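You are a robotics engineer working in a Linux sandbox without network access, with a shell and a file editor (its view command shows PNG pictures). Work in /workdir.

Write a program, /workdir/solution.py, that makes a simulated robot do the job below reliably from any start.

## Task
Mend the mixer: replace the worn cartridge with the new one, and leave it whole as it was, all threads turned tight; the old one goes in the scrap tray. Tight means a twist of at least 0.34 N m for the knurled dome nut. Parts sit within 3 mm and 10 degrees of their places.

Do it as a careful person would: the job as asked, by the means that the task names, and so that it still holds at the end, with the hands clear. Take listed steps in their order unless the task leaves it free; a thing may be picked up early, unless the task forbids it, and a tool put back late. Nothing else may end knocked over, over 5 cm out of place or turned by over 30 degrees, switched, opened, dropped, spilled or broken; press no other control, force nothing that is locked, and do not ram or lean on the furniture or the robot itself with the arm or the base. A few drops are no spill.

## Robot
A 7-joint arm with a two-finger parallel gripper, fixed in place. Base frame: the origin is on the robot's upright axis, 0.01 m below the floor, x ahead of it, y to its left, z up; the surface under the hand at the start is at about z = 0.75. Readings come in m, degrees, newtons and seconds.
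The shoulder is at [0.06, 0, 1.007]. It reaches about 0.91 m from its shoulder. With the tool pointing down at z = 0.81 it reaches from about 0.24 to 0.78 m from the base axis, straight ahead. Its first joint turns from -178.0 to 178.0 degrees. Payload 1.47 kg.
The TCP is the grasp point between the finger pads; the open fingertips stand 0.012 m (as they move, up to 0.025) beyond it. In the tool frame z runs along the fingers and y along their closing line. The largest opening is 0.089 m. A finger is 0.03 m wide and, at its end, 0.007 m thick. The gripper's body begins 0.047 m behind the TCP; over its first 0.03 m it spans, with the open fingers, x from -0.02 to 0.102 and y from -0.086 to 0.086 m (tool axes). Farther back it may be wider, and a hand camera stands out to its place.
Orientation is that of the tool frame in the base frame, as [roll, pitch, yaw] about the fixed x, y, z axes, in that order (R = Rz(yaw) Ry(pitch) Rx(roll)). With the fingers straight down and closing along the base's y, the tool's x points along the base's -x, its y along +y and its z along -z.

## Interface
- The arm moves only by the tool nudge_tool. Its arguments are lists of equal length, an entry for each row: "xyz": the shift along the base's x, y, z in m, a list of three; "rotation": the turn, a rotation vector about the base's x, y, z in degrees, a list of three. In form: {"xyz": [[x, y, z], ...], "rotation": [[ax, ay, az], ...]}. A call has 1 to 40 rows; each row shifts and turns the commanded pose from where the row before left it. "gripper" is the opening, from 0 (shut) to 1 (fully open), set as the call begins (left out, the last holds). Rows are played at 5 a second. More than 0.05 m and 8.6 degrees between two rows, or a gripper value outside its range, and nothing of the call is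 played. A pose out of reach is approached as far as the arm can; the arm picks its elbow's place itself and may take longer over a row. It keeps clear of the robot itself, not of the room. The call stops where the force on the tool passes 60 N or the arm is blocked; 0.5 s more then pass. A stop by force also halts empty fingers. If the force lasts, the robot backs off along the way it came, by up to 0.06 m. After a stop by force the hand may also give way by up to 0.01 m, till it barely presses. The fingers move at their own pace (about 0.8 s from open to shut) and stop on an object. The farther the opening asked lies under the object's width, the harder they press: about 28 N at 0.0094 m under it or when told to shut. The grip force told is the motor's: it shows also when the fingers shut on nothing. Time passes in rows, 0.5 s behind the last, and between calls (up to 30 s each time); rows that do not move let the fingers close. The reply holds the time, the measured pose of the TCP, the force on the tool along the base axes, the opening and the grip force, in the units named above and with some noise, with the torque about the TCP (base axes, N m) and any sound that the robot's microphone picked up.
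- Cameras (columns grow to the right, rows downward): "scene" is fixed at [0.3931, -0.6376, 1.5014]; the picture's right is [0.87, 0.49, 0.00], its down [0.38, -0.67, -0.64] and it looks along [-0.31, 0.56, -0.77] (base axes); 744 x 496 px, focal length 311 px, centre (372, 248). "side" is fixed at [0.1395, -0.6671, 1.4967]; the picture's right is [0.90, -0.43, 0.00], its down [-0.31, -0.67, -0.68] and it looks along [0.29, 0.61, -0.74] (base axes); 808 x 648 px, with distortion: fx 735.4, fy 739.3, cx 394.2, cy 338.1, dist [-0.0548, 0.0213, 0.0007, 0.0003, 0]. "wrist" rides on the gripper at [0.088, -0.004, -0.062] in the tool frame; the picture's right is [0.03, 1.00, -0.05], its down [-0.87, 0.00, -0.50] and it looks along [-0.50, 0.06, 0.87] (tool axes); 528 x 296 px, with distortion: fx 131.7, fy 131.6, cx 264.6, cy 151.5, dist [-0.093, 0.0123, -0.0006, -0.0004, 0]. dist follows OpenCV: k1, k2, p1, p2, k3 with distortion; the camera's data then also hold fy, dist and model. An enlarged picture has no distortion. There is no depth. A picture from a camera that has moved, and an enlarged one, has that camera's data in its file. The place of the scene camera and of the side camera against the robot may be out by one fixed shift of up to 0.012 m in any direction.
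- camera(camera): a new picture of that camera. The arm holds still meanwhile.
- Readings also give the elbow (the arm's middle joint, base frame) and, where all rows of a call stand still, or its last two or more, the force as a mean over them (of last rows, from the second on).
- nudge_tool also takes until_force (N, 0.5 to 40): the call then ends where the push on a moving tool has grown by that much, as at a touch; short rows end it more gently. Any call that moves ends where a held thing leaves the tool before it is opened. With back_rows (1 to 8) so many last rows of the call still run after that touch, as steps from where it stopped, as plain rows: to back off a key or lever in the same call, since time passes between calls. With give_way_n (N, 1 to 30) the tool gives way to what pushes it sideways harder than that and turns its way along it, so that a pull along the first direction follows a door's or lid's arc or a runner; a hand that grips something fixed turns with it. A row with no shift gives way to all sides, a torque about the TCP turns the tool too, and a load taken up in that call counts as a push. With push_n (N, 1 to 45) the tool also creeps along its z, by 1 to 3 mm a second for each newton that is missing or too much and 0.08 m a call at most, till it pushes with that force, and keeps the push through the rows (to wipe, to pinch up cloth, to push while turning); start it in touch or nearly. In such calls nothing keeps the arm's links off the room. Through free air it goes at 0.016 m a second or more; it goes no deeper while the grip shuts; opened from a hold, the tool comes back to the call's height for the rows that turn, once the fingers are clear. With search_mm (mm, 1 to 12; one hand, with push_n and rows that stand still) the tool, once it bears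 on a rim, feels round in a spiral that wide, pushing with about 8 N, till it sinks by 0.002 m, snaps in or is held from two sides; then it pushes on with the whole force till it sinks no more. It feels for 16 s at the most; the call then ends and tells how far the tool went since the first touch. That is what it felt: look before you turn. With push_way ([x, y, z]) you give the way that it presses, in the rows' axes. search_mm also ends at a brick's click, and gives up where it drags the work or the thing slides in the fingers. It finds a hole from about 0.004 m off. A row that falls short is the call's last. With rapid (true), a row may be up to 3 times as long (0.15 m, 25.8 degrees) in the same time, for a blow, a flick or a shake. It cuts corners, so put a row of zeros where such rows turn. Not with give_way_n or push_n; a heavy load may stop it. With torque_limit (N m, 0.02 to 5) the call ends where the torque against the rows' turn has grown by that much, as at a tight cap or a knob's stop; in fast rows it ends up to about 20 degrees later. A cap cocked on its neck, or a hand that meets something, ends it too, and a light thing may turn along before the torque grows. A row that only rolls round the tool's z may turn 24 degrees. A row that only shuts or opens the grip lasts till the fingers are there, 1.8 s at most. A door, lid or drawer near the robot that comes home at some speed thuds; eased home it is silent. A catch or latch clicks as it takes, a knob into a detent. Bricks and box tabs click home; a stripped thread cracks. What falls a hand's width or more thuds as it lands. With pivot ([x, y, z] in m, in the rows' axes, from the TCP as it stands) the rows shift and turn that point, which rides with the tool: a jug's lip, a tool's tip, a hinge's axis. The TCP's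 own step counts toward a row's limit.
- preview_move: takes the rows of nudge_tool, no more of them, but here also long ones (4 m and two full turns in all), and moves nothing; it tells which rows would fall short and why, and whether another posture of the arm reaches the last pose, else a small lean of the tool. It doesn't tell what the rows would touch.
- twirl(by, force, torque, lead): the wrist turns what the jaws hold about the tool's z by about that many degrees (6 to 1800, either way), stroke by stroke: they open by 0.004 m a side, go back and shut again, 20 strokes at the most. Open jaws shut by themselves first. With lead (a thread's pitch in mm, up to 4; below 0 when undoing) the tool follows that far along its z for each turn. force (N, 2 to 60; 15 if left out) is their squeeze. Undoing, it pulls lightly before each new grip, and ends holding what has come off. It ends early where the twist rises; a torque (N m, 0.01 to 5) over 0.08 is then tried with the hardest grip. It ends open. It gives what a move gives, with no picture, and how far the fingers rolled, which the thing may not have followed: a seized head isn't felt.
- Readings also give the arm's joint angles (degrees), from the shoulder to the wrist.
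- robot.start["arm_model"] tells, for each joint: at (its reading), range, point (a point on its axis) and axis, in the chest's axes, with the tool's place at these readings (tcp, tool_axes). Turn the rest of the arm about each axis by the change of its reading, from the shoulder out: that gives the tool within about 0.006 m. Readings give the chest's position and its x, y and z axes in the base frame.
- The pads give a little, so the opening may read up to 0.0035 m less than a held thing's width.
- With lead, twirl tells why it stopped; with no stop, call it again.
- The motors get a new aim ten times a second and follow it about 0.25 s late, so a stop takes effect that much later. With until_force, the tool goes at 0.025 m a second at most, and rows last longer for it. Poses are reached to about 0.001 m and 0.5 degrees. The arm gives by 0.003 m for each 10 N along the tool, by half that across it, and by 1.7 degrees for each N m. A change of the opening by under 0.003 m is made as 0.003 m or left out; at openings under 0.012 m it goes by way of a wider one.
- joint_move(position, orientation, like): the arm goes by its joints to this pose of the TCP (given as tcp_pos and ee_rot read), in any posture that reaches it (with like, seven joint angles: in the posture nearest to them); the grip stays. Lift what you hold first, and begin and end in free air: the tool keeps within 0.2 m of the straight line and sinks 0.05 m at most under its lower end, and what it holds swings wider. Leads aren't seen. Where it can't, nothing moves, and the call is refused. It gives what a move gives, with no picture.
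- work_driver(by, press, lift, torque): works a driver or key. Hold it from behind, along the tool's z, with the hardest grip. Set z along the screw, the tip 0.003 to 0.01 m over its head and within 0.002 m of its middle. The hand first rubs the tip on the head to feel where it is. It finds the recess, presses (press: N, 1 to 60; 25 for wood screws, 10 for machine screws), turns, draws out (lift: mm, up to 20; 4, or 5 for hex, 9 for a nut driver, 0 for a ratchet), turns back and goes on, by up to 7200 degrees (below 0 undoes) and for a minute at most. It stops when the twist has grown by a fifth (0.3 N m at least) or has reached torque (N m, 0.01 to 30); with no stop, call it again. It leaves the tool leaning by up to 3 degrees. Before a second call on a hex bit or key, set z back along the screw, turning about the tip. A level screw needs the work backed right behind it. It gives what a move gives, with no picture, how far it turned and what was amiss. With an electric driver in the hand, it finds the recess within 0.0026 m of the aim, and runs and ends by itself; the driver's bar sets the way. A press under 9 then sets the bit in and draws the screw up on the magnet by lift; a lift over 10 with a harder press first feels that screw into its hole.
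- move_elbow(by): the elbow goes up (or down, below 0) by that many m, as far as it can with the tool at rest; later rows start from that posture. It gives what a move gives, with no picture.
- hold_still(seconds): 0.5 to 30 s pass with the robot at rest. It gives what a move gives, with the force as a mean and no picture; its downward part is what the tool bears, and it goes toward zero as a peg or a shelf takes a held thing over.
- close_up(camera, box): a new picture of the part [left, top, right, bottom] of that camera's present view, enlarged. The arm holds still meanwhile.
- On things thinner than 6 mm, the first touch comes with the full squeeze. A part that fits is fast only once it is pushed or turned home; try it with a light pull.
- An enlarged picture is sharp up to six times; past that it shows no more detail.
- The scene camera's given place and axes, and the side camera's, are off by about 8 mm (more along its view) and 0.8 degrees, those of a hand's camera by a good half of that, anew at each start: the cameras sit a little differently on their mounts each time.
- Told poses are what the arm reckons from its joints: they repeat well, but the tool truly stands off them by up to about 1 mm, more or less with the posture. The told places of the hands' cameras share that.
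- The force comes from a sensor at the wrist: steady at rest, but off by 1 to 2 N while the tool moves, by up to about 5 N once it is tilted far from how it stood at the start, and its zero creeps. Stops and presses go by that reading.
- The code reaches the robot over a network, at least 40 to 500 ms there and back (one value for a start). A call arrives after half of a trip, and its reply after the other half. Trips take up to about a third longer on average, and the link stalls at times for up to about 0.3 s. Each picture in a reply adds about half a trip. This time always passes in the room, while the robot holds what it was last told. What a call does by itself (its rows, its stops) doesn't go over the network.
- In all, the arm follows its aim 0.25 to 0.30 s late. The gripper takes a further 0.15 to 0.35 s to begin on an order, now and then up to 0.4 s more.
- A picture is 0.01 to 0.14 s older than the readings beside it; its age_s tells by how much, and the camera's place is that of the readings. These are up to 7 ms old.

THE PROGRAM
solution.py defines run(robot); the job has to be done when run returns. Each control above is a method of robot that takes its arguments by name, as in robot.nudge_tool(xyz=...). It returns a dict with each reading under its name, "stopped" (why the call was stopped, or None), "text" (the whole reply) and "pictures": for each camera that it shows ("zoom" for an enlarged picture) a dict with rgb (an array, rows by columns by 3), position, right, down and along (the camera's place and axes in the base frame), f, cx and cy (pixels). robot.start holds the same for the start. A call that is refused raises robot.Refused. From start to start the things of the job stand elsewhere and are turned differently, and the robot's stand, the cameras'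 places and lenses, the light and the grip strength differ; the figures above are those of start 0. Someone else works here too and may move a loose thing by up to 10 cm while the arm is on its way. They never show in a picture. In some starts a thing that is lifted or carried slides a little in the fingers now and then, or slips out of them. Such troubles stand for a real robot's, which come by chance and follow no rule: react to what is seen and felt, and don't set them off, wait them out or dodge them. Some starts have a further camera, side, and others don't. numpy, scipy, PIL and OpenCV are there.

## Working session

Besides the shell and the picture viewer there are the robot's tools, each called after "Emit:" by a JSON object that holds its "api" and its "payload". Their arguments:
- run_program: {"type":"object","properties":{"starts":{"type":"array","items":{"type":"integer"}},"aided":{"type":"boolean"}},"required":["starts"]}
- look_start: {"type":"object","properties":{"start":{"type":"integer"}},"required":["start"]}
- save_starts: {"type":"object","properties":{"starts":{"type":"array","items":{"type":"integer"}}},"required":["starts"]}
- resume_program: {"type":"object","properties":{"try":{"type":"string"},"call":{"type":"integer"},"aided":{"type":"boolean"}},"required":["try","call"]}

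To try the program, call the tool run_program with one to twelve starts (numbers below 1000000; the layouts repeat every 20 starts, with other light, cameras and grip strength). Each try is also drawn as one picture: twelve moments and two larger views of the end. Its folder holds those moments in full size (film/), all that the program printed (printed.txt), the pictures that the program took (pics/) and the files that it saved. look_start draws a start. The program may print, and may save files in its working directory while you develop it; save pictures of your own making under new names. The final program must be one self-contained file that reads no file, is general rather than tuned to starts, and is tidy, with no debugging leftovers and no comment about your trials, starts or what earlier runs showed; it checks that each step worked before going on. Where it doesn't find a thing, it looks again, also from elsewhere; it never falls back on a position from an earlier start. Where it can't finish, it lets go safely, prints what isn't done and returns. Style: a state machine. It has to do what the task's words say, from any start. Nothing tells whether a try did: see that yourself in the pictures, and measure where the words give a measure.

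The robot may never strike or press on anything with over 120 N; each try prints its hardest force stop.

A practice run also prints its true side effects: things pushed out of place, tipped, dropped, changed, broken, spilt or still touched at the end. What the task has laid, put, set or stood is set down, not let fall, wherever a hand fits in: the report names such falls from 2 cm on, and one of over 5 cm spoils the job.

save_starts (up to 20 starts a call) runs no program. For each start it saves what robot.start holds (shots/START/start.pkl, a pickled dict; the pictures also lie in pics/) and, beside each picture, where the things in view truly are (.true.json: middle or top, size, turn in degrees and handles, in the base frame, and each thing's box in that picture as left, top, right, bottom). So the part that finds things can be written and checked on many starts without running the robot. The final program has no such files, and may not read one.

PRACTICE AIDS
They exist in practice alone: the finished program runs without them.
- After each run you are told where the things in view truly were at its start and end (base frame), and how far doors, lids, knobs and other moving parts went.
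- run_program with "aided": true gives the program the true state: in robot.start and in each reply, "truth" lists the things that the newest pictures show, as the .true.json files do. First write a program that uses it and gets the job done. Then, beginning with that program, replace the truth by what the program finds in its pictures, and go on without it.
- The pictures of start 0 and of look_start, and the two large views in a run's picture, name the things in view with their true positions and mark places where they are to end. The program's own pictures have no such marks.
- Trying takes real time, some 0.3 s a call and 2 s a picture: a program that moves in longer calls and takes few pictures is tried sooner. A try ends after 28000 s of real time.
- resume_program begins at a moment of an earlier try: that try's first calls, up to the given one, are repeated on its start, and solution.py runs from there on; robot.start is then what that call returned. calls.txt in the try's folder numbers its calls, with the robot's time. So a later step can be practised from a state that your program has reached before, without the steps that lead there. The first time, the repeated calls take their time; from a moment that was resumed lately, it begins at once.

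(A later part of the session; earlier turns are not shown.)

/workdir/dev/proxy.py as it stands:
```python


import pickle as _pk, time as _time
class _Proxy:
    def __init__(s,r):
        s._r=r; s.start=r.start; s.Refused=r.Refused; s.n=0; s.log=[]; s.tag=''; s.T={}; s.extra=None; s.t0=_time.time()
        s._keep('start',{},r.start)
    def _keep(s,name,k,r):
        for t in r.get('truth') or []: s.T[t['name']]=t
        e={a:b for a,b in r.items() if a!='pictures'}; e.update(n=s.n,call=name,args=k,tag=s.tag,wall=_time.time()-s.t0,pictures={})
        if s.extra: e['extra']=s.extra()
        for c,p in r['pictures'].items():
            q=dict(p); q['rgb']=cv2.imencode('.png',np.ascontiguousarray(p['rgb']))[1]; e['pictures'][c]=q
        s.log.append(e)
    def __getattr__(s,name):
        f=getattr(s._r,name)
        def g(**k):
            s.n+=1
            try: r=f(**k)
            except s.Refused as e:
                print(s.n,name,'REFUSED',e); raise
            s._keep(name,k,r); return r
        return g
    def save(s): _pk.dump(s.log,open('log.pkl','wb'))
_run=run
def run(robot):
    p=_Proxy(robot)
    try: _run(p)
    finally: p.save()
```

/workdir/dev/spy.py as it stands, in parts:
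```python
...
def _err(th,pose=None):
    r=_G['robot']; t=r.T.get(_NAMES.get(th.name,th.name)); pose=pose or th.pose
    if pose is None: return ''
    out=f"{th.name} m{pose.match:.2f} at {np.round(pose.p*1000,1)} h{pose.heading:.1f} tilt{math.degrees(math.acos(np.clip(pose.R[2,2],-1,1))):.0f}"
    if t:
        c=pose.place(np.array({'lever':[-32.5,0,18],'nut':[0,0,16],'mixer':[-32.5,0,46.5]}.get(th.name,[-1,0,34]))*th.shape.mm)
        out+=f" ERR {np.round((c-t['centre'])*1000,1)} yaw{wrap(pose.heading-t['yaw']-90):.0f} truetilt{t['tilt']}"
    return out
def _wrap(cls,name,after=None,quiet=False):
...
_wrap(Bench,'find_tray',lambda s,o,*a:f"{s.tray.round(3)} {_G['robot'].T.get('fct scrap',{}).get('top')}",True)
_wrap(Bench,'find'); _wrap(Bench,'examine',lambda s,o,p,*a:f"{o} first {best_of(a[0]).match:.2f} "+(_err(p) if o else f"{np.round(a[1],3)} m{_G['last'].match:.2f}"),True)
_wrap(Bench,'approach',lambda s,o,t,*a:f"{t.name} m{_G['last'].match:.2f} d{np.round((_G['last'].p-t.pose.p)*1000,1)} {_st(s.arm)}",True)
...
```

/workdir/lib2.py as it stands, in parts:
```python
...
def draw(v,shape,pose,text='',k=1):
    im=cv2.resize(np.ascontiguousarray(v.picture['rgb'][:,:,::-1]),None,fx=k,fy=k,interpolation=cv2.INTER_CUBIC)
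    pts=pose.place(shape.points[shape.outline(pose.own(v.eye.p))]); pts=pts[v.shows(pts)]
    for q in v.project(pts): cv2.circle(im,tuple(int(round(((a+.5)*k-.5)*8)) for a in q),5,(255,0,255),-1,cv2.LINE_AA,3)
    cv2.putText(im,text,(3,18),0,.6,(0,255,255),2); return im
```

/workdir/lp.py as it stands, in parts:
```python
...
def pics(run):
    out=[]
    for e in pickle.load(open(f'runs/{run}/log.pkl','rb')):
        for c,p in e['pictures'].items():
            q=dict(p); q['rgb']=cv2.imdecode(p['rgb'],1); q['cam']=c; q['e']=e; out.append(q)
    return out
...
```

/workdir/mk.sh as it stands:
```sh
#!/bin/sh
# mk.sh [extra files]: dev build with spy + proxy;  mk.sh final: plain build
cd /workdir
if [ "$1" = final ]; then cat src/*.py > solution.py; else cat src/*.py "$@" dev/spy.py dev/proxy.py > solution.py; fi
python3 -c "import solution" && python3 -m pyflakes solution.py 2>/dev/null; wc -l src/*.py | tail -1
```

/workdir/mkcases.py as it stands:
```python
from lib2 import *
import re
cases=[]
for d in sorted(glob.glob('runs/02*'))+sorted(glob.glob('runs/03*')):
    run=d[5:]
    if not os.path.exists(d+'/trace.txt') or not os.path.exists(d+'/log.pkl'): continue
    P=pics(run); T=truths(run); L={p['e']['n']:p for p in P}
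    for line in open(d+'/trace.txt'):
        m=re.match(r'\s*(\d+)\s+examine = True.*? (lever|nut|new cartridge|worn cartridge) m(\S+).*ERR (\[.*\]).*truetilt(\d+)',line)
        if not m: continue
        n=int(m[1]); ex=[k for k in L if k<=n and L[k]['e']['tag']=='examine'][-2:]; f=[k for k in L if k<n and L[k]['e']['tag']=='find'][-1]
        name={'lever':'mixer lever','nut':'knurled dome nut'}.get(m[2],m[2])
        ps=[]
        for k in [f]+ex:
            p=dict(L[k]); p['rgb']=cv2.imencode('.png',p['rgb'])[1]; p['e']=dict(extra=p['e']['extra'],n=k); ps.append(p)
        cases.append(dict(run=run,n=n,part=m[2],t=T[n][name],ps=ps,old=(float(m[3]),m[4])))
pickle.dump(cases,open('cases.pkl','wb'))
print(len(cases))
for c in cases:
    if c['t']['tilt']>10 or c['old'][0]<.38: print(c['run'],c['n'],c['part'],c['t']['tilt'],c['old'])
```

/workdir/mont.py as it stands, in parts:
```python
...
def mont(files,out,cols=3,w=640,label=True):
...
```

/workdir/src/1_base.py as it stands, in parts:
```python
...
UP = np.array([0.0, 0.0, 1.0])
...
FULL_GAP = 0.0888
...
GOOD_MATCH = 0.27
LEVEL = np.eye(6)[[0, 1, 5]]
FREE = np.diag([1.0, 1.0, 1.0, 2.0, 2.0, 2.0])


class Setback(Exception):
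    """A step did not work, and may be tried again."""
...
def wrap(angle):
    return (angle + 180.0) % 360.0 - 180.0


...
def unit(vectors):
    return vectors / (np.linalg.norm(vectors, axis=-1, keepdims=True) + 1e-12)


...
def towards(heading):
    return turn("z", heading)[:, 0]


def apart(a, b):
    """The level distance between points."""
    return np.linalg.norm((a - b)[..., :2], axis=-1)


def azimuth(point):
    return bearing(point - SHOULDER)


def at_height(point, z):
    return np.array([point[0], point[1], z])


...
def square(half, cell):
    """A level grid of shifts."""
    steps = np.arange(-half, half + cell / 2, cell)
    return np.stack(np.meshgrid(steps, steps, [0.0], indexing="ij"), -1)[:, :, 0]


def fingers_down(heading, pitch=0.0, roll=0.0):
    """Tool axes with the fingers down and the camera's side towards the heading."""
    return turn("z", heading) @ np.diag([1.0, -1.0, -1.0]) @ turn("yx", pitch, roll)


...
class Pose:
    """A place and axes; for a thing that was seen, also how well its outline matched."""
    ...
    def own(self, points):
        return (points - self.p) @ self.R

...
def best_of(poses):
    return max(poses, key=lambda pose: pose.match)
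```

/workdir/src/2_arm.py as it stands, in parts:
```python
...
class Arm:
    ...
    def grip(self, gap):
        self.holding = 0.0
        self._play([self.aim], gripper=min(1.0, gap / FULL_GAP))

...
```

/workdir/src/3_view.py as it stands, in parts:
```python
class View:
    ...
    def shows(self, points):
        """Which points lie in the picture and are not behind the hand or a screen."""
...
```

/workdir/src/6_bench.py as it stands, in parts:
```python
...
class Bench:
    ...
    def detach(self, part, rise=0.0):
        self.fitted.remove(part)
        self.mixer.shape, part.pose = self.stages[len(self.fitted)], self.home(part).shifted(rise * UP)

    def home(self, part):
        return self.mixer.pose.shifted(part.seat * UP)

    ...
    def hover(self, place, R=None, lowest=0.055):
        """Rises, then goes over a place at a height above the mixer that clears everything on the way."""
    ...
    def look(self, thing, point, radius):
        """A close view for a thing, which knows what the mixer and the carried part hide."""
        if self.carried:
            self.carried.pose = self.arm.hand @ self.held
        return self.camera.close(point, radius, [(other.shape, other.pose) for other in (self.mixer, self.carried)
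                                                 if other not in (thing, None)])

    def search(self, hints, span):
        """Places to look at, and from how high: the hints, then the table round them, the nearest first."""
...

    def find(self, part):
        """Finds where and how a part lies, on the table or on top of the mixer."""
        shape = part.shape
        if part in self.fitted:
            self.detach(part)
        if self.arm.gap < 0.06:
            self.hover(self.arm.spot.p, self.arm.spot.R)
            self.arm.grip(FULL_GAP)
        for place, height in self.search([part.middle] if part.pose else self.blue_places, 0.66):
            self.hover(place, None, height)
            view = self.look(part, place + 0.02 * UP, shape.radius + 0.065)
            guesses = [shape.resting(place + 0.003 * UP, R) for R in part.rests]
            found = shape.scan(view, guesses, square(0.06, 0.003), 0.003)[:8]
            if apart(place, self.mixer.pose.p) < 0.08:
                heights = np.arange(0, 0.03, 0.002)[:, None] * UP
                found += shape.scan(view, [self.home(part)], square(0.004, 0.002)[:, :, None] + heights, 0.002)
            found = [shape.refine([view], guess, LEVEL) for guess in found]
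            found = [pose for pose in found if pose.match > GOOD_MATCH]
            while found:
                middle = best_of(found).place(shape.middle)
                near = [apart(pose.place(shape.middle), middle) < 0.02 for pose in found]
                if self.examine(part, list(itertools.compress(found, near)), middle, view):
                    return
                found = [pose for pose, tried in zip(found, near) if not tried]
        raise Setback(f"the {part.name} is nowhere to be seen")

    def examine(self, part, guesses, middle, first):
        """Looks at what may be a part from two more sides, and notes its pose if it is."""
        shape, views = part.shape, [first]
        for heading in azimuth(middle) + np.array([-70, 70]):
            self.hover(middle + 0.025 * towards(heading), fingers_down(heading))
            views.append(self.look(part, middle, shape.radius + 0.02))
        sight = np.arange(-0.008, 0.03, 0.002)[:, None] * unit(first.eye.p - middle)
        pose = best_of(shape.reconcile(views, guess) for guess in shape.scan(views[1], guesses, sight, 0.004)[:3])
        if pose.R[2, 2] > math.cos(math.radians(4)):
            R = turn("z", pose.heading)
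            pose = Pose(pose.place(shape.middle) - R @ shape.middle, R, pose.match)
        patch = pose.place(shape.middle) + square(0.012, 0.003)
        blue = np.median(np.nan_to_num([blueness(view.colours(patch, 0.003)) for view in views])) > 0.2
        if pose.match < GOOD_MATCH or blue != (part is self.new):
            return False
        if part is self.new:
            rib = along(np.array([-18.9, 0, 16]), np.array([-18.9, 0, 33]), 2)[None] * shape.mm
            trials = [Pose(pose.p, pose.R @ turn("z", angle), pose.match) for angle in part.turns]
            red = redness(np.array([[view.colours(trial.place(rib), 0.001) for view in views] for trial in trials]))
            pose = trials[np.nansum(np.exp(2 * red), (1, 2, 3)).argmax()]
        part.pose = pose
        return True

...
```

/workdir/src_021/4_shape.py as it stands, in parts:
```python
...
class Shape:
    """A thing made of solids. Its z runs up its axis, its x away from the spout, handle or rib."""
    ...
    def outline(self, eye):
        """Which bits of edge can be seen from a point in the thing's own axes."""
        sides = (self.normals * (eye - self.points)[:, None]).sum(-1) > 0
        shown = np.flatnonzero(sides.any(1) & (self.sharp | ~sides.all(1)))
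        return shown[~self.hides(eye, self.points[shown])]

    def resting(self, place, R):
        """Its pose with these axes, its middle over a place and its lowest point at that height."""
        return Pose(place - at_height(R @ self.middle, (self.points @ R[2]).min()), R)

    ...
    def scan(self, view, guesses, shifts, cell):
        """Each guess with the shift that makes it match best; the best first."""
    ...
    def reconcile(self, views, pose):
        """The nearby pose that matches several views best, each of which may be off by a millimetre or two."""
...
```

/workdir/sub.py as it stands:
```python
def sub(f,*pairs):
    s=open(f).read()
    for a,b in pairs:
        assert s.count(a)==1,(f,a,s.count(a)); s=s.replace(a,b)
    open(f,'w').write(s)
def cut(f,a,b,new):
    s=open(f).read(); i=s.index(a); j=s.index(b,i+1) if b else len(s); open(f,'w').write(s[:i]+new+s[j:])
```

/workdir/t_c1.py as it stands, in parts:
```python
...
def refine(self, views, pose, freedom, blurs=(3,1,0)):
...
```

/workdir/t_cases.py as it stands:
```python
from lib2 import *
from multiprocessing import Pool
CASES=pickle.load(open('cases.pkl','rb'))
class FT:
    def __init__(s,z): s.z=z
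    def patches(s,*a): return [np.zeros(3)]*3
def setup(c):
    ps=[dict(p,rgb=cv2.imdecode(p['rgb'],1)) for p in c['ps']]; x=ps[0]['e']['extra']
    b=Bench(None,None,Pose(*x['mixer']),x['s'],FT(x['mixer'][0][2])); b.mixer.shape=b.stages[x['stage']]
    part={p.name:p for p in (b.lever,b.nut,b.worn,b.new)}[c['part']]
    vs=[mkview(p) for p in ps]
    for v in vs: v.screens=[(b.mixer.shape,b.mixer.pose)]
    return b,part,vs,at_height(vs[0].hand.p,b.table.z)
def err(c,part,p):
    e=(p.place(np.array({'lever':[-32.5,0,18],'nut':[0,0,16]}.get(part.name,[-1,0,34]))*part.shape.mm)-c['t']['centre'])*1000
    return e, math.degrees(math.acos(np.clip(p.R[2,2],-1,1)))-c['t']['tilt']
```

```bash
cd /workdir && cp -r src src_024 && cat sub.py && python3 - <<'E'
from sub import *
cut('src/6_bench.py','    def find(self, part):','        if pose.R[2, 2] > math.cos','''    def find(self, part):
        """Finds where and how a part lies, on the table or on top of the mixer."""
        if part in self.fitted:
            self.detach(part)
        if self.arm.gap < 0.06:
            self.hover(self.arm.spot.p, self.arm.spot.R)
            self.arm.grip(FULL_GAP)
        for place, height in self.search([part.middle] if part.pose else self.blue_places, 0.66):
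            self.hover(place, None, height)
            first = self.look(part, place + 0.02 * UP, part.shape.radius + 0.065)
            for guess in self.sightings(part, first, place):
                views, middle = [first], guess.place(part.shape.middle)
                for heading in azimuth(middle) + np.array([-70, 70]):
                    self.hover(middle + 0.025 * towards(heading), fingers_down(heading))
                    views.append(self.look(part, middle, part.shape.radius + 0.02))
                if self.examine(part, views, guess):
                    return
        raise Setback(f"the {part.name} is nowhere to be seen")

    def sightings(self, part, view, place):
        """The poses round a place in which one view seems to show a part; the likeliest first."""
        shape, found = part.shape, []
        for spot in place + 0.003 * UP + square(0.06, 0.06).reshape(-1, 3):
            found += shape.scan(view, [shape.resting(spot, R) for R in part.rests], square(0.03, 0.003), 0.003)[:4]
        if apart(place, self.mixer.pose.p) < 0.08:
            heights = np.arange(0, 0.03, 0.002)[:, None] * UP
            found += shape.scan(view, [self.home(part)], square(0.004, 0.002)[:, :, None] + heights, 0.002)
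        found = [shape.refine([view], pose, TILTING) for pose in found
                 if pose.match > 0.45 * GOOD_MATCH and view.shows(pose.place(shape.points[::10])).mean() > 0.6]
        while found and best_of(found).match > GOOD_MATCH:
            best = best_of(found)
            yield best
            found = [pose for pose in found if apart(pose.place(shape.middle), best.place(shape.middle)) > 0.02]

    def examine(self, part, views, guess):
        """Tells from several views whether what was sighted is the part, and if so notes its pose."""
        def belief(pose):
            return pose.match - 20 * max(self.table.z - 0.003 - pose.place(shape.points)[:, 2].min(), 0)

        shape, middle = part.shape, guess.place(part.shape.middle)
        guesses = [guess] + [Pose(middle - R @ shape.middle, R) for R in part.rests]
        sight = np.arange(-0.009, 0.03, 0.003)[:, None] * unit(views[0].eye.p - middle)
        found = [shape.scan(view, guesses, square(0.006, 0.002)[:, :, None] + sight, 0.003) for view in views[1:]]
        pose = max((shape.reconcile(views, pose) for poses in found for pose in poses[:3]), key=belief)
''')
sub('src/6_bench.py',("if pose.match < GOOD_MATCH or blue != (part is self.new):","if belief(pose) < GOOD_MATCH or blue != (part is self.new):"))
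sub('src/1_base.py',("FREE = np.diag([1.0, 1.0, 1.0, 2.0, 2.0, 2.0])\n","FREE = np.diag([1.0, 1.0, 1.0, 2.0, 2.0, 2.0])\nTILTING = FREE[[0, 1, 3, 4, 5]]\n"))
E
sed -n '/def examine/,/def approach/p' src/6_bench.py
cat > t_c3.py <<'E'
from t_cases import *
def job(c):
    b,part,vs,place=setup(c); sh=part.shape; t0=time.time()
    S=list(b.sightings(part,vs[0],place)); t1=time.time()
    k=[i for i,p in enumerate(S) if apart(p.place(sh.middle),np.array(c['t']['centre']))<.02]
    out=f"{c['run']} {c['n']} {c['part'][:5]} {c['t']['tilt']} old{c['old'][0]} rank{k} {[round(float(p.match),2) for p in S]} {t1-t0:.0f}s"
    if not k: return out+' NONE'
    ok=b.examine(part,vs,S[k[0]])
    if not ok: return out+' REJECT'
    e,t=err(c,part,part.pose)
    return out+f" | m{part.pose.match:.2f} {e.round(1)} {t:.0f} yaw{wrap(part.pose.heading-c['t']['yaw']-90):.0f} {time.time()-t1:.0f}s"+(' BAD' if np.abs(e).max()>2.6 or abs(t)>3 else '')
if __name__=='__main__':
    cs=[c for i,c in enumerate(CASES) if c['t']['tilt']>10 or c['old'][0]<.38 or i%int(sys.argv[1])==0]
    with Pool(2) as p:
        for o in p.imap(job,cs): print(o,flush=True)
E
time OMP_NUM_THREADS=1 python3 t_c3.py 1000
```

```text
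def sub(f,*pairs):
    s=open(f).read()
    for a,b in pairs:
        assert s.count(a)==1,(f,a,s.count(a)); s=s.replace(a,b)
    open(f,'w').write(s)
def cut(f,a,b,new):
    s=open(f).read(); i=s.index(a); j=s.index(b,i+1) if b else len(s); open(f,'w').write(s[:i]+new+s[j:])
    def examine(self, part, views, guess):
        """Tells from several views whether what was sighted is the part, and if so notes its pose."""
        def belief(pose):
            return pose.match - 20 * max(self.table.z - 0.003 - pose.place(shape.points)[:, 2].min(), 0)

        shape, middle = part.shape, guess.place(part.shape.middle)
        guesses = [guess] + [Pose(middle - R @ shape.middle, R) for R in part.rests]
        sight = np.arange(-0.009, 0.03, 0.003)[:, None] * unit(views[0].eye.p - middle)
        found = [shape.scan(view, guesses, square(0.006, 0.002)[:, :, None] + sight, 0.003) for view in views[1:]]
        pose = max((shape.reconcile(views, pose) for poses in found for pose in poses[:3]), key=belief)
        if pose.R[2, 2] > math.cos(math.radians(4)):
            R = turn("z", pose.heading)
            pose = Pose(pose.place(shape.middle) - R @ shape.middle, R, pose.match)
        patch = pose.place(shape.middle) + square(0.012, 0.003)
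        blue = np.median(np.nan_to_num([blueness(view.colours(patch, 0.003)) for view in views])) > 0.2
        if belief(pose) < GOOD_MATCH or blue != (part is self.new):
            return False
        if part is self.new:
            rib = along(np.array([-18.9, 0, 16]), np.array([-18.9, 0, 33]), 2)[None] * shape.mm
            trials = [Pose(pose.p, pose.R @ turn("z", angle), pose.match) for angle in part.turns]
            red = redness(np.array([[view.colours(trial.place(rib), 0.001) for view in views] for trial in trials]))
            pose = trials[np.nansum(np.exp(2 * red), (1, 2, 3)).argmax()]
        part.pose = pose
        return True

    def approach(self, thing, hand, width, slack=0.0):
020_start0 38 new c 0 old0.42 rank[0] [0.45] 2s | m0.43 [-0.2  0.2 -0.4] 0 yaw3 4s
020_start0 179 new c 0 old0.37 rank[0] [0.46] 2s | m0.44 [-0.1  0.3 -0.3] 0 yaw3 3s
020_start0 290 nut 0 old0.3 rank[0] [0.58] 2s | m0.43 [-0.3  0.1 -0.9] 0 yaw44 3s
020_start12 511 new c 0 old0.28 rank[0] [0.55] 2s | m0.50 [-0.2  1.2 -0.4] 0 yaw-1 3s
020_start12 627 nut 0 old0.3 rank[0] [0.48] 2s | m0.51 [ 0.7  1.4 -0. ] 0 yaw-161 3s
020_start12 661 worn  0 old0.37 rank[0] [0.53] 2s | m0.52 [1.1 0.9 0.1] 0 yaw91 3s
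020_start2 262 nut 0 old0.36 rank[0] [0.49] 2s | m0.42 [-0.8  0.1 -1.8] 0 yaw-147 3s
020_start9 48 new c 0 old0.3 rank[0] [0.52] 2s | m0.51 [0.5 0.5 0.3] 0 yaw1 4s
020_start9 101 lever 175 old0.54 rank[0] [0.5, 0.34, 0.29] 10s | m0.57 [ 0.   0.6 -0.6] 1 yaw-180 5s
020_start9 247 worn  0 old0.34 rank[0] [0.59] 3s | m0.53 [0.  0.6 0.9] 0 yaw1 3s
020_start9 357 nut 0 old0.35 rank[0] [0.54] 2s | m0.46 [ 0.2  0.3 -0.9] 0 yaw148 3s
020_start9 414 nut 0 old0.35 rank[] [0.33, 0.28] 2s NONE
020_start9 510 lever 175 old0.47 rank[0] [0.48, 0.33, 0.31, 0.29, 0.28] 11s | m0.57 [ 0.6  0.6 -0.2] 0 yaw-180 5s
020_start9 530 lever 90 old0.4 rank[0] [0.47] 11s | m0.40 [-0.7  1.7 -1.2] -1 yaw-89 6s
021_start13 334 worn  2 old0.32 rank[0] [0.3] 2s | m0.33 [0.2 0.3 0.5] -2 yaw-1 4s
021_start7 323 nut 0 old0.37 rank[] [] 2s NONE
023_start12 90 lever 175 old0.49 rank[0] [0.67, 0.37, 0.29] 11s | m0.49 [ 0.7  0.7 -0.5] 1 yaw-179 6s
023_start12 395 lever 175 old0.47 rank[0] [0.56, 0.31, 0.28] 11s | m0.47 [ 0.6  0.7 -0.5] 1 yaw-179 6s
023_start12 415 lever 90 old0.41 rank[0] [0.42] 11s | m0.43 [ 1.8  0.6 -0.5] -1 yaw90 6s
023_start12 440 lever 90 old0.41 rank[0] [0.5] 10s | m0.41 [0.7 0.8 0.4] 0 yaw-89 6s
023_start12 448 lever 90 old0.39 rank[0] [0.43] 10s | m0.41 [0.5 0.6 0.7] 1 yaw-89 6s
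023_start12 463 lever 90 old0.39 rank[0] [0.48] 10s | m0.39 [ 0.9  1.1 -0.2] 1 yaw-89 6s
023_start12 471 lever 90 old0.31 rank[0] [0.48] 11s | m0.40 [0.6 0.9 0.4] 1 yaw-89 6s
023_start12 479 lever 90 old0.37 rank[0] [0.34] 10s | m0.37 [ 0.6  1.2 -0.5] 1 yaw-89 6s
023_start12 487 lever 90 old0.34 rank[0] [0.49] 10s | m0.40 [0.7 0.8 0.3] 1 yaw-89 6s
023_start12 495 lever 90 old0.34 rank[0] [0.32] 10s | m0.38 [1.  1.1 0.1] 1 yaw-89 6s
023_start20 563 lever 90 old0.36 rank[0] [0.43] 12s | m0.36 [-0.7 -1.1 -5.3] -0 yaw-89 6s BAD
023_start20 581 lever 90 old0.38 rank[0] [0.41, 0.28] 11s | m0.38 [-0.1 -0.2 -0.9] -2 yaw-89 6s
024_start12 9 lever 90 old0.32 rank[0] [0.46] 11s | m0.40 [0.6 0.8 0.2] 1 yaw-89 6s
024_start12 26 lever 90 old0.34 rank[0] [0.3] 10s | m0.41 [ 1.5 -0.1  0.3] 0 yaw-88 6s
024_start12 609 lever 90 old0.33 rank[0] [0.48, 0.3] 10s | m0.43 [ 2.  1. -2.] -2 yaw-89 6s
real	3m13.367s
user	6m6.643s
sys	0m0.576s
```

```bash
cd /workdir && cat > t_c4.py <<'E'
from t_cases import *
ims=[]
for c in CASES:
    if (c['run'],c['n']) in (('020_start9',414),('021_start7',323),('023_start20',563),('021_start13',334)):
        b,part,vs,place=setup(c); sh=part.shape
        print(c['t'],b.table.z)
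        g=b.home(part) if part is b.nut else next(b.sightings(part,vs[0],place))
        print(vs[0].shows(g.place(sh.points[::10])).mean(), b.examine(part,vs,g),part.pose.match,part.pose.place(sh.points)[:,2].min())
        ims+=[draw(v,sh,part.pose,k=2) for v in vs]
mont(ims,'m.png',3,620)
E
python3 t_c4.py
```

```text
{'name': 'knurled dome nut', 'centre': [0.48, 0.304, 0.834], 'size': [0.053, 0.053, 0.032], 'yaw': 50.0, 'tilt': 0, 'foot_top_z': [0.818, 0.85], 'n': 414} 0.7309684966738457
0.6573033707865169 True 0.44637571777539736 0.8168062159841808
{'name': 'worn cartridge', 'centre': [0.467, 0.335, 0.853], 'size': [0.036, 0.038, 0.069], 'yaw': -34.0, 'tilt': 2, 'foot_top_z': [0.818, 0.889], 'n': 334} 0.7416247446345434
0.8495145631067961 True 0.3309705747476908 0.8188766768461684
{'name': 'knurled dome nut', 'centre': [0.383, 0.376, 0.843], 'size': [0.055, 0.055, 0.034], 'yaw': 68.0, 'tilt': 0, 'foot_top_z': [0.826, 0.86], 'n': 323} 0.7352144674555179
0.6573033707865169 True 0.3941616735792098 0.8252827468793291
{'name': 'mixer lever', 'centre': [0.583, -0.198, 0.766], 'size': [0.041, 0.104, 0.035], 'yaw': 100.0, 'tilt': 90, 'foot_top_z': [0.739, 0.793], 'n': 563} 0.7497615004912327
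1.0 True 0.3622592371113245 0.7445229993152548
```

View /workdir/m.png

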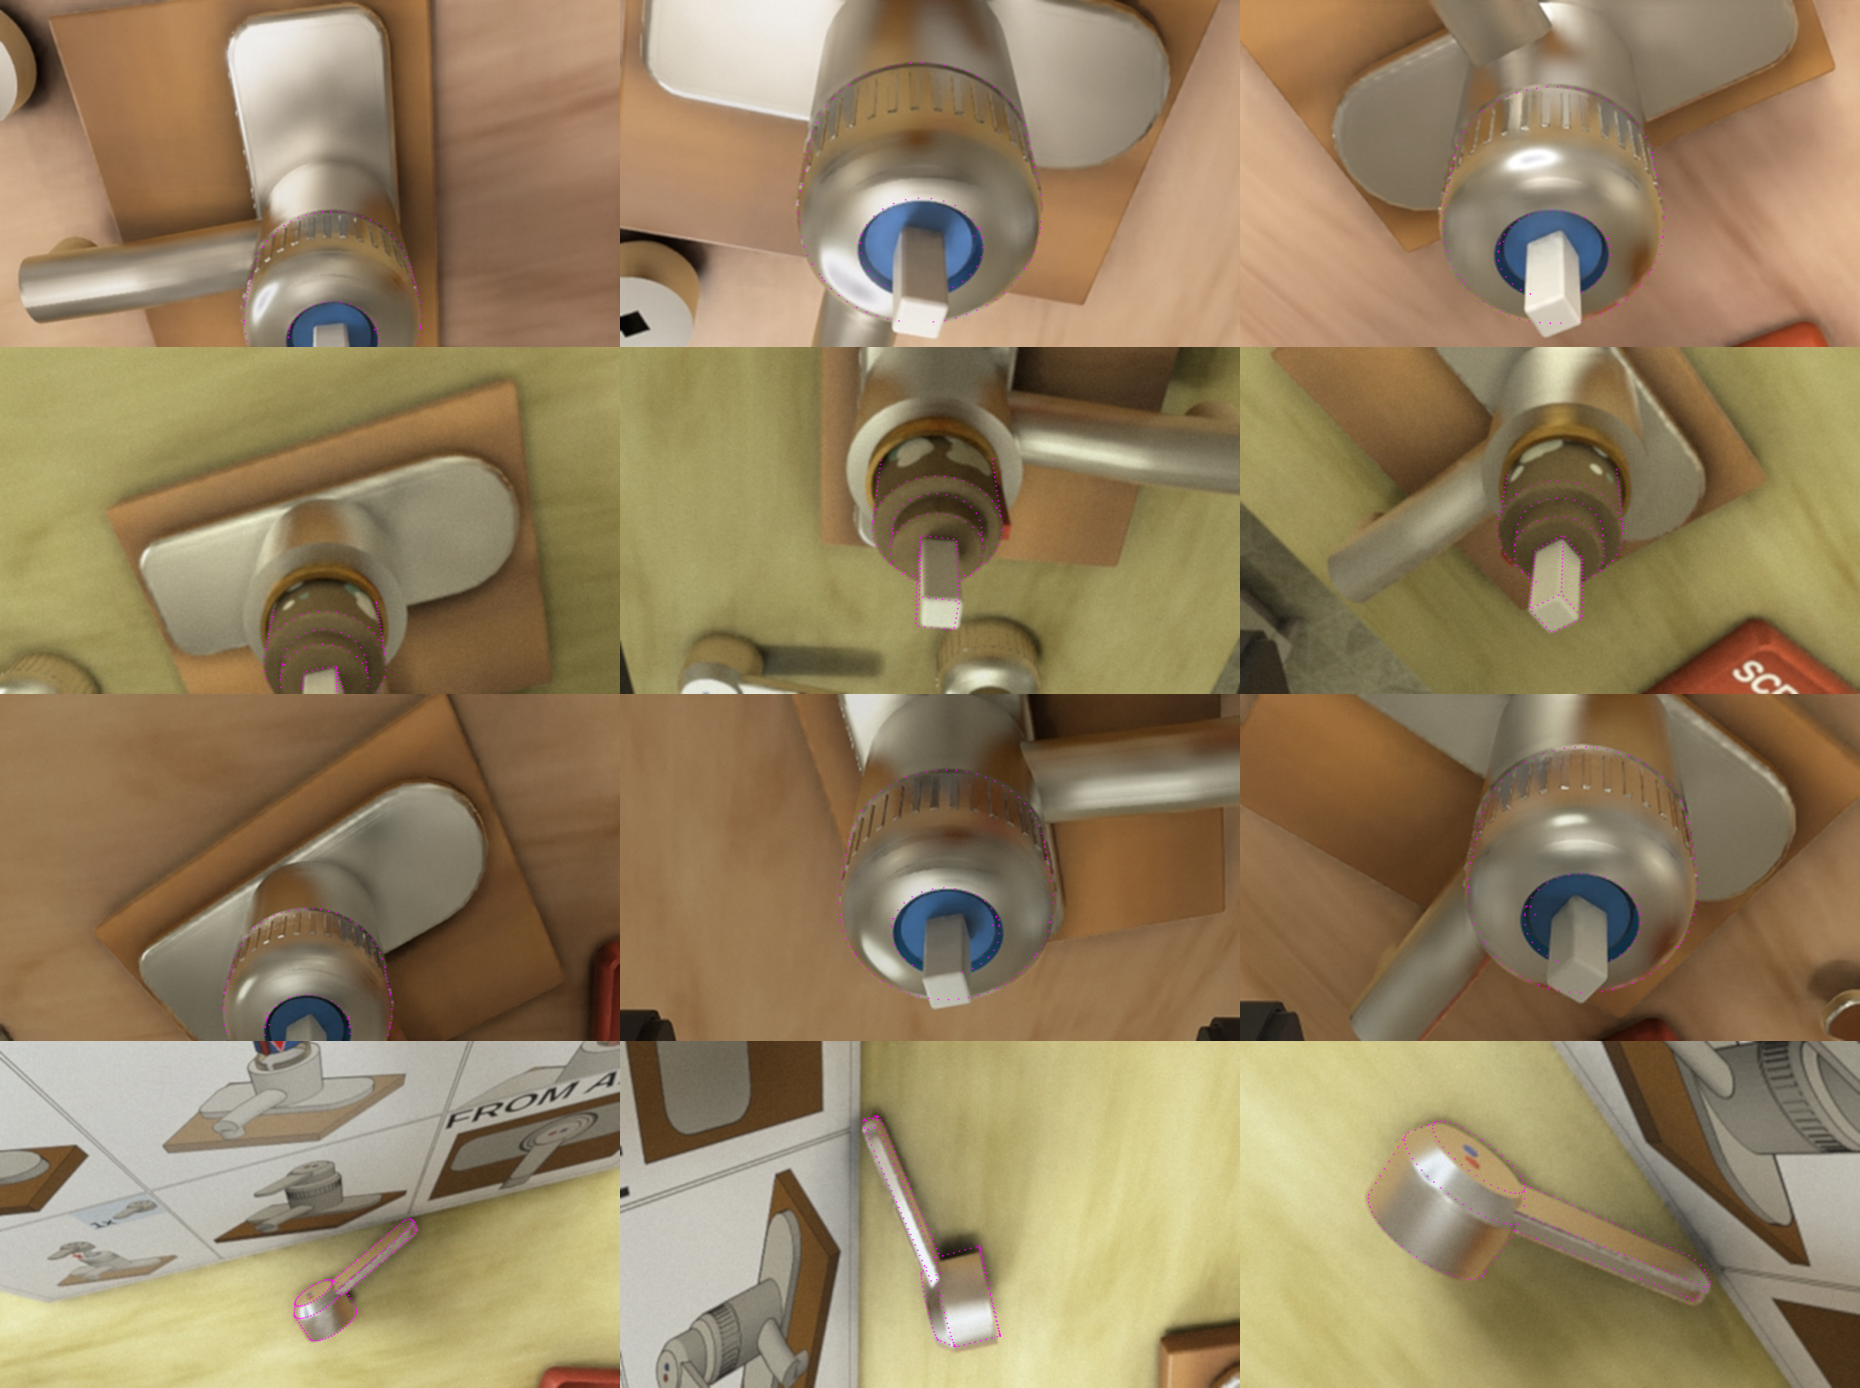

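```bash
cd /workdir && python3 - <<'E'
from sub import *
sub('src/6_bench.py',("first = self.look(part, place + 0.02 * UP, part.shape.radius + 0.065)","first = self.look(part, place + 0.06 * UP, part.shape.radius + 0.065)"),
('''        if apart(place, self.mixer.pose.p) < 0.08:
            heights = np.arange(0, 0.03, 0.002)[:, None] * UP
            found += shape.scan(view, [self.home(part)], square(0.004, 0.002)[:, :, None] + heights, 0.002)
        found = [shape.refine([view], pose, TILTING) for pose in found
                 if pose.match > 0.45 * GOOD_MATCH and view.shows(pose.place(shape.points[::10])).mean() > 0.6]
''','''        found = [shape.refine([view], pose, TILTING) for pose in found
                 if pose.match > 0.4 * GOOD_MATCH and view.shows(pose.place(shape.points[::10])).mean() > 0.6]
        if apart(place, self.mixer.pose.p) < 0.08:
            shifts = square(0.004, 0.002)[:, :, None] + np.arange(0, 0.03, 0.002)[:, None] * UP
            found.append(shape.refine([view], shape.scan(view, [self.home(part)], shifts, 0.002)[0], LEVEL))
'''))
sub('dev/spy.py',('''_wrap(Bench,'examine',lambda s,o,p,*a:f"{o} first {best_of(a[0]).match:.2f} "+(_err(p) if o else f"{np.round(a[1],3)} m{_G['last'].match:.2f}"),True)''',
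'''_wrap(Bench,'examine',lambda s,o,p,v,g:f"{o} first {g.match:.2f} "+(_err(p) if o else f"{np.round(g.p,3)} m{max(q.match for q in _G['rec'][-6:]):.2f}"),True)
_G['rec']=[]; _reconcile=Shape.reconcile
def _rec(self,*a): _G['rec'].append(_reconcile(self,*a)); return _G['rec'][-1]
Shape.reconcile=_rec'''))
E
cat > t_c5.py <<'E'
from t_cases import *
import re
REC=[]; _r=Shape.reconcile
def rec(self,*a): REC.append(_r(self,*a)); return REC[-1]
Shape.reconcile=rec
def job(c):
    b,true,vs,place=setup(c); out=f"{c['run']} {c['n']} {c['part'][:5]} {c['t']['tilt']} z{c['t']['centre'][2]-b.table.z:.2f}"
    for part in (b.lever,b.nut,b.worn):
        if part is true and not c.get('false'): continue
        g=part.shape.resting(at_height(np.array(c['t']['centre']),b.table.z),np.eye(3))
        if c['t']['centre'][2]-b.table.z>.08: g=b.home(part)
        ok=b.examine(part,vs,g); p=best_of(REC[-6:])
        out+=f" | {part.name[:4]} {'YES' if ok else ''} {p.match:.2f} low{(p.place(part.shape.points)[:,2].min()-b.table.z)*1000:.0f}"
    return out
if __name__=='__main__':
    cs=CASES[::9]
    run='024_start12'; P=pics(run); L={p['e']['n']:p for p in P}
    for line in open(f'runs/{run}/trace.txt'):
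        m=re.match(r'\s*(\d+)\s+examine = False.*\[(.*)\]',line)
        if m and (int(m[1])<160 or int(m[1]) in(327,478)):
            n=int(m[1]); ks=[[k for k in L if k<n and L[k]['e']['tag']=='find'][-1]]+[k for k in L if k<=n and L[k]['e']['tag']=='examine'][-2:]
            cs.append(dict(run=run,n=n,part='lever',false=1,t=dict(centre=[float(v) for v in m[2].split()],tilt=-1),ps=[dict(L[k],rgb=cv2.imencode('.png',L[k]['rgb'])[1]) for k in ks]))
    with Pool(2) as p:
        for o in p.imap(job,cs): print(o,flush=True)
E
time OMP_NUM_THREADS=1 python3 t_c5.py
```

```text
020_start0 38 new c 0 z0.04 | leve  0.05 low-14 | nut  0.17 low-8 | worn  0.42 low4
020_start12 511 new c 0 z0.04 | leve  0.06 low-17 | nut  0.17 low-6 | worn  0.50 low3
020_start2 262 nut 0 z0.02 | leve  0.04 low20 | worn  0.06 low36
020_start3 307 nut 0 z0.10 | leve  0.06 low124 | worn  0.19 low67
020_start5 343 nut 0 z0.10 | leve  0.09 low129 | worn YES 0.29 low68
020_start6 414 lever 0 z0.02 | nut  0.09 low-30 | worn  0.09 low3
020_start9 510 lever 175 z0.01 | nut  0.11 low-29 | worn  0.09 low9
021_start10 251 nut 0 z0.02 | leve  0.03 low18 | worn  0.11 low-10
021_start11 359 nut 0 z0.10 | leve  0.08 low76 | worn  0.25 low69
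021_start12 385 lever 0 z0.02 | nut  0.10 low-24 | worn  0.11 low4
021_start13 410 new c 0 z0.04 | leve  0.14 low-14 | nut  0.17 low-9 | worn  0.44 low4
021_start14 254 nut 0 z0.02 | leve  0.05 low23 | worn  0.05 low31
021_start15 257 nut 0 z0.02 | leve  0.05 low22 | worn  0.06 low10
021_start16 205 worn  0 z0.04 | leve  0.09 low21 | nut  0.10 low-4
021_start18 165 nut 0 z0.02 | leve  0.10 low9 | worn  0.08 low-8
021_start4 228 worn  0 z0.04 | leve  0.07 low-6 | nut  0.11 low-9
021_start7 212 new c 0 z0.04 | leve  0.06 low-14 | nut  0.16 low5 | worn  0.45 low4
021_start8 198 new c 0 z0.04 | leve  0.08 low-14 | nut  0.14 low-9 | worn  0.46 low4
023_start11 278 nut 0 z0.01 | leve  0.04 low22 | worn  0.07 low52
023_start12 358 nut 0 z0.10 | leve  0.05 low115 | worn YES 0.28 low68
023_start12 495 lever 90 z0.01 | nut  0.08 low7 | worn  0.13 low24
023_start17 59 new c 0 z0.04 | leve  0.09 low-12 | nut  0.18 low-3 | worn  0.48 low4
023_start17 383 lever 0 z0.02 | nut  0.11 low24 | worn  0.09 low13
023_start19 356 lever 0 z0.02 | nut  0.08 low-15 | worn  0.08 low3
023_start20 273 nut 0 z0.02 | leve  0.06 low-30 | worn  0.10 low-15
023_start23 47 new c 0 z0.04 | leve  0.04 low2 | nut  0.15 low-5 | worn  0.44 low4
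023_start23 416 lever 0 z0.02 | nut  0.09 low-5 | worn  0.08 low-2
023_start26 406 lever 0 z0.02 | nut  0.10 low-42 | worn  0.08 low9
023_start34 43 new c 0 z0.04 | leve  0.08 low-11 | nut  0.15 low-11 | worn  0.45 low4
023_start34 463 new c 2 z0.10 | leve  0.16 low78 | nut  0.13 low65 | worn  0.50 low64
023_start35 434 nut 0 z0.10 | leve  0.07 low124 | worn  0.22 low67
023_start37 353 lever 0 z0.02 | nut  0.10 low-28 | worn  0.08 low10
024_start12 63 lever -1 z0.02 | leve  0.15 low-7 | nut  0.13 low-13 | worn  0.11 low33
024_start12 67 lever -1 z0.02 | leve YES 0.30 low-0 | nut  0.12 low-28 | worn  0.11 low6
024_start12 71 lever -1 z0.02 | leve  0.15 low4 | nut  0.14 low-17 | worn  0.09 low12
024_start12 86 lever -1 z0.02 | leve  0.20 low12 | nut  0.17 low-19 | worn  0.09 low35
024_start12 90 lever -1 z0.13 | leve  0.07 low133 | nut YES 0.50 low82 | worn YES 0.44 low67
024_start12 155 lever -1 z0.02 | leve  0.12 low-17 | nut  0.10 low-0 | worn  0.08 low20
024_start12 327 lever -1 z0.02 | leve  0.22 low-11 | nut  0.11 low31 | worn  0.09 low6
024_start12 478 lever -1 z0.02 | leve  0.23 low-9 | nut  0.28 low-28 | worn  0.08 low3
real	3m24.845s
user	6m42.222s
sys	0m0.809s
```

```bash
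cd /workdir && python3 - <<'E'
s=open('t_c5.py').read()
s=s.replace('''out+=f" | {part.name[:4]}''','''vis=[round(float(v.shows(p.place(part.shape.points[part.shape.outline(p.own(v.eye.p))])).mean()),2) for v in vs]; v2=[round(float(v.shows(p.place(part.shape.points[::10])).mean()),2) for v in vs]
        if p.match>.17: out+=f" | {vis} {v2} {part.name[:4]}''').replace("cs=CASES[::9]","cs=[dict(c,false=1) for c in CASES if c['t']['centre'][2]>.8 and c['part']!='nut']+[dict(c,false=1) for c in CASES if c['t']['centre'][2]>.8 and c['part']=='nut'][::5]")
open('t_c6.py','w').write(s)
E
time OMP_NUM_THREADS=1 python3 t_c6.py
```

```text
021_start12 452 lever 0 z0.13 | [0.67, 1.0, 1.0] [0.75, 0.81, 0.81] leve YES 0.52 low116
021_start12 522 lever 0 z0.13 | [0.67, 1.0, 1.0] [0.75, 0.81, 0.8] leve YES 0.50 low116
021_start12 592 lever 0 z0.13 | [0.66, 1.0, 1.0] [0.75, 0.8, 0.81] leve YES 0.50 low116
021_start13 334 worn  2 z0.11 | [0.54, 0.89, 0.88] [0.8, 0.94, 0.92] worn YES 0.33 low77
021_start15 450 lever 0 z0.14 | [0.75, 1.0, 1.0] [0.74, 0.81, 0.8] leve YES 0.53 low116
021_start15 523 lever 0 z0.14 | [0.75, 1.0, 1.0] [0.74, 0.81, 0.8] leve YES 0.53 low116
021_start15 603 lever 0 z0.14 | [0.75, 1.0, 1.0] [0.75, 0.81, 0.81] leve YES 0.54 low116
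023_start34 250 new c 0 z0.10 | [0.65, 0.87, 0.86] [0.86, 0.9, 0.89] worn  0.52 low64
023_start34 303 new c 2 z0.10 | [0.67, 0.87, 0.86] [0.88, 0.9, 0.9] worn  0.51 low64
023_start34 357 new c 0 z0.10 | [0.64, 0.85, 0.87] [0.86, 0.89, 0.91] worn  0.52 low64
023_start34 410 new c 1 z0.10 | [0.65, 0.86, 0.86] [0.87, 0.9, 0.89] worn  0.51 low65
023_start34 463 new c 2 z0.10 | [0.62, 0.86, 0.87] [0.84, 0.9, 0.91] worn  0.50 low64
023_start34 516 new c 2 z0.10 | [0.63, 0.85, 0.87] [0.85, 0.9, 0.91] worn  0.51 low64
023_start34 569 new c 2 z0.10 | [0.63, 0.86, 0.86] [0.84, 0.9, 0.9] worn  0.50 low64
020_start0 290 nut 0 z0.10 | [0.8, 0.8, 0.79] [0.89, 0.87, 0.84] nut YES 0.43 low82 | [0.91, 0.82, 0.82] [0.27, 0.25, 0.24] worn  0.26 low68
020_start6 382 nut 0 z0.10 | [0.71, 0.81, 0.8] [0.8, 0.86, 0.84] nut YES 0.45 low87 | [0.59, 0.71, 0.67] [0.18, 0.22, 0.2] worn  0.21 low71
021_start12 350 nut 0 z0.10 | [0.61, 0.79, 0.79] [0.68, 0.84, 0.85] nut YES 0.49 low82 | [0.55, 0.87, 0.81] [0.22, 0.25, 0.25] worn  0.26 low68
021_start18 361 nut 0 z0.10 | [0.75, 0.8, 0.78] [0.86, 0.85, 0.86] nut YES 0.49 low86 | [0.76, 0.77, 0.77] [0.2, 0.23, 0.22] worn YES 0.30 low70
023_start12 358 nut 0 z0.10 | [0.61, 0.79, 0.8] [0.72, 0.81, 0.84] nut YES 0.48 low82 | [0.55, 0.8, 0.76] [0.21, 0.22, 0.26] worn YES 0.28 low68
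023_start23 375 nut 0 z0.10 | [0.72, 0.8, 0.77] [0.81, 0.85, 0.81] nut YES 0.51 low82 | [0.74, 0.82, 0.81] [0.23, 0.26, 0.23] worn  0.22 low67
024_start12 63 lever -1 z0.02
024_start12 67 lever -1 z0.02 | [0.42, 0.46, 0.4] [0.1, 0.11, 0.07] leve YES 0.30 low-0
024_start12 71 lever -1 z0.02
024_start12 86 lever -1 z0.02 | [0.21, 0.55, 0.6] [0.04, 0.18, 0.21] leve  0.20 low12 | [0.38, 0.37, 0.4] [0.22, 0.28, 0.28] nut  0.17 low-19
024_start12 90 lever -1 z0.13 | [0.57, 0.64, 0.57] [0.39, 0.37, 0.34] nut YES 0.50 low82 | [0.43, 0.45, 0.51] [0.12, 0.1, 0.12] worn YES 0.44 low67
024_start12 155 lever -1 z0.02
024_start12 327 lever -1 z0.02 | [1.0, 1.0, 1.0] [1.0, 1.0, 1.0] leve  0.22 low-11
024_start12 478 lever -1 z0.02 | [0.91, 0.92, 0.62] [0.42, 0.42, 0.41] leve  0.23 low-9 | [0.71, 0.73, 0.3] [0.24, 0.27, 0.13] nut  0.28 low-28
real	2m45.782s
user	5m26.290s
sys	0m0.598s
```

```bash
cd /workdir && python3 - <<'E'
from sub import *
sub('src/4_shape.py',('''    def resting(self, place, R):''','''    def in_sight(self, view, pose):
        return view.shows(pose.place(self.points[::10])).mean() > 0.55

    def resting(self, place, R):'''))
sub('src/6_bench.py',("view.shows(pose.place(shape.points[::10])).mean() > 0.6]","shape.in_sight(view, pose)]"),
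('''        if belief(pose) < GOOD_MATCH or blue != (part is self.new):
''','''        seen = sum(shape.in_sight(view, pose) for view in views)
        if belief(pose) < GOOD_MATCH or seen < 2 or blue != (part is self.new):
'''))
E
time OMP_NUM_THREADS=1 python3 t_c3.py 4 > c3.txt; grep -c . c3.txt; grep -E 'NONE|REJ|BAD|rank\[[1-9]' c3.txt; grep 'new c' c3.txt | sed 's/.*yaw//' | tr '\n' ' '; sed 's/.*| m//' c3.txt | cut -c1-4 | sort | head -12 | tr '\n' ' '; ./mk.sh
```

```text
93
020_start2 355 lever 0 old0.47 rank[0] [0.54] 11s | m0.51 [-0.8  0.3 -2.8] 0 yaw-0 5s BAD
020_start3 345 lever 0 old0.46 rank[0] [0.49] 11s | m0.55 [-0.7  0.1 -2.6] 0 yaw0 6s BAD
023_start20 563 lever 90 old0.36 rank[0] [0.43] 15s | m0.36 [-0.7 -1.1 -5.3] -0 yaw-89 7s BAD
3 3s 3 3s -1 3s 1 4s -0 4s 0 3s 1 3s -0 4s 0 4s 0 4s 1 4s 1 4s 1 4s -0 5s -1 4s -0 5s 0 5s -1 5s -5 5s -1 4s -1 5s -0 5s 0 4s -0 4s 0.33 0.36 0.37 0.38 0.38 0.39 0.40 0.40 0.40 0.40 0.41 0.41  1396 total
real	9m1.135s
user	17m34.734s
sys	0m1.407s
```

```bash
cd /workdir && ./mk.sh && grep 'yaw-5 ' c3.txt; ls runs | tail -2; tail -5 solution.py; grep -c _resume solution.py
```

```text
 1396 total
023_start34 202 new c 0 old0.45 rank[0] [0.47] 3s | m0.45 [ 0.3  0.6 -0. ] 0 yaw-5 5s
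023_start37
024_start12
_run=run
def run(robot):
    p=_Proxy(robot)
    try: _run(p)
    finally: p.save()
0
```

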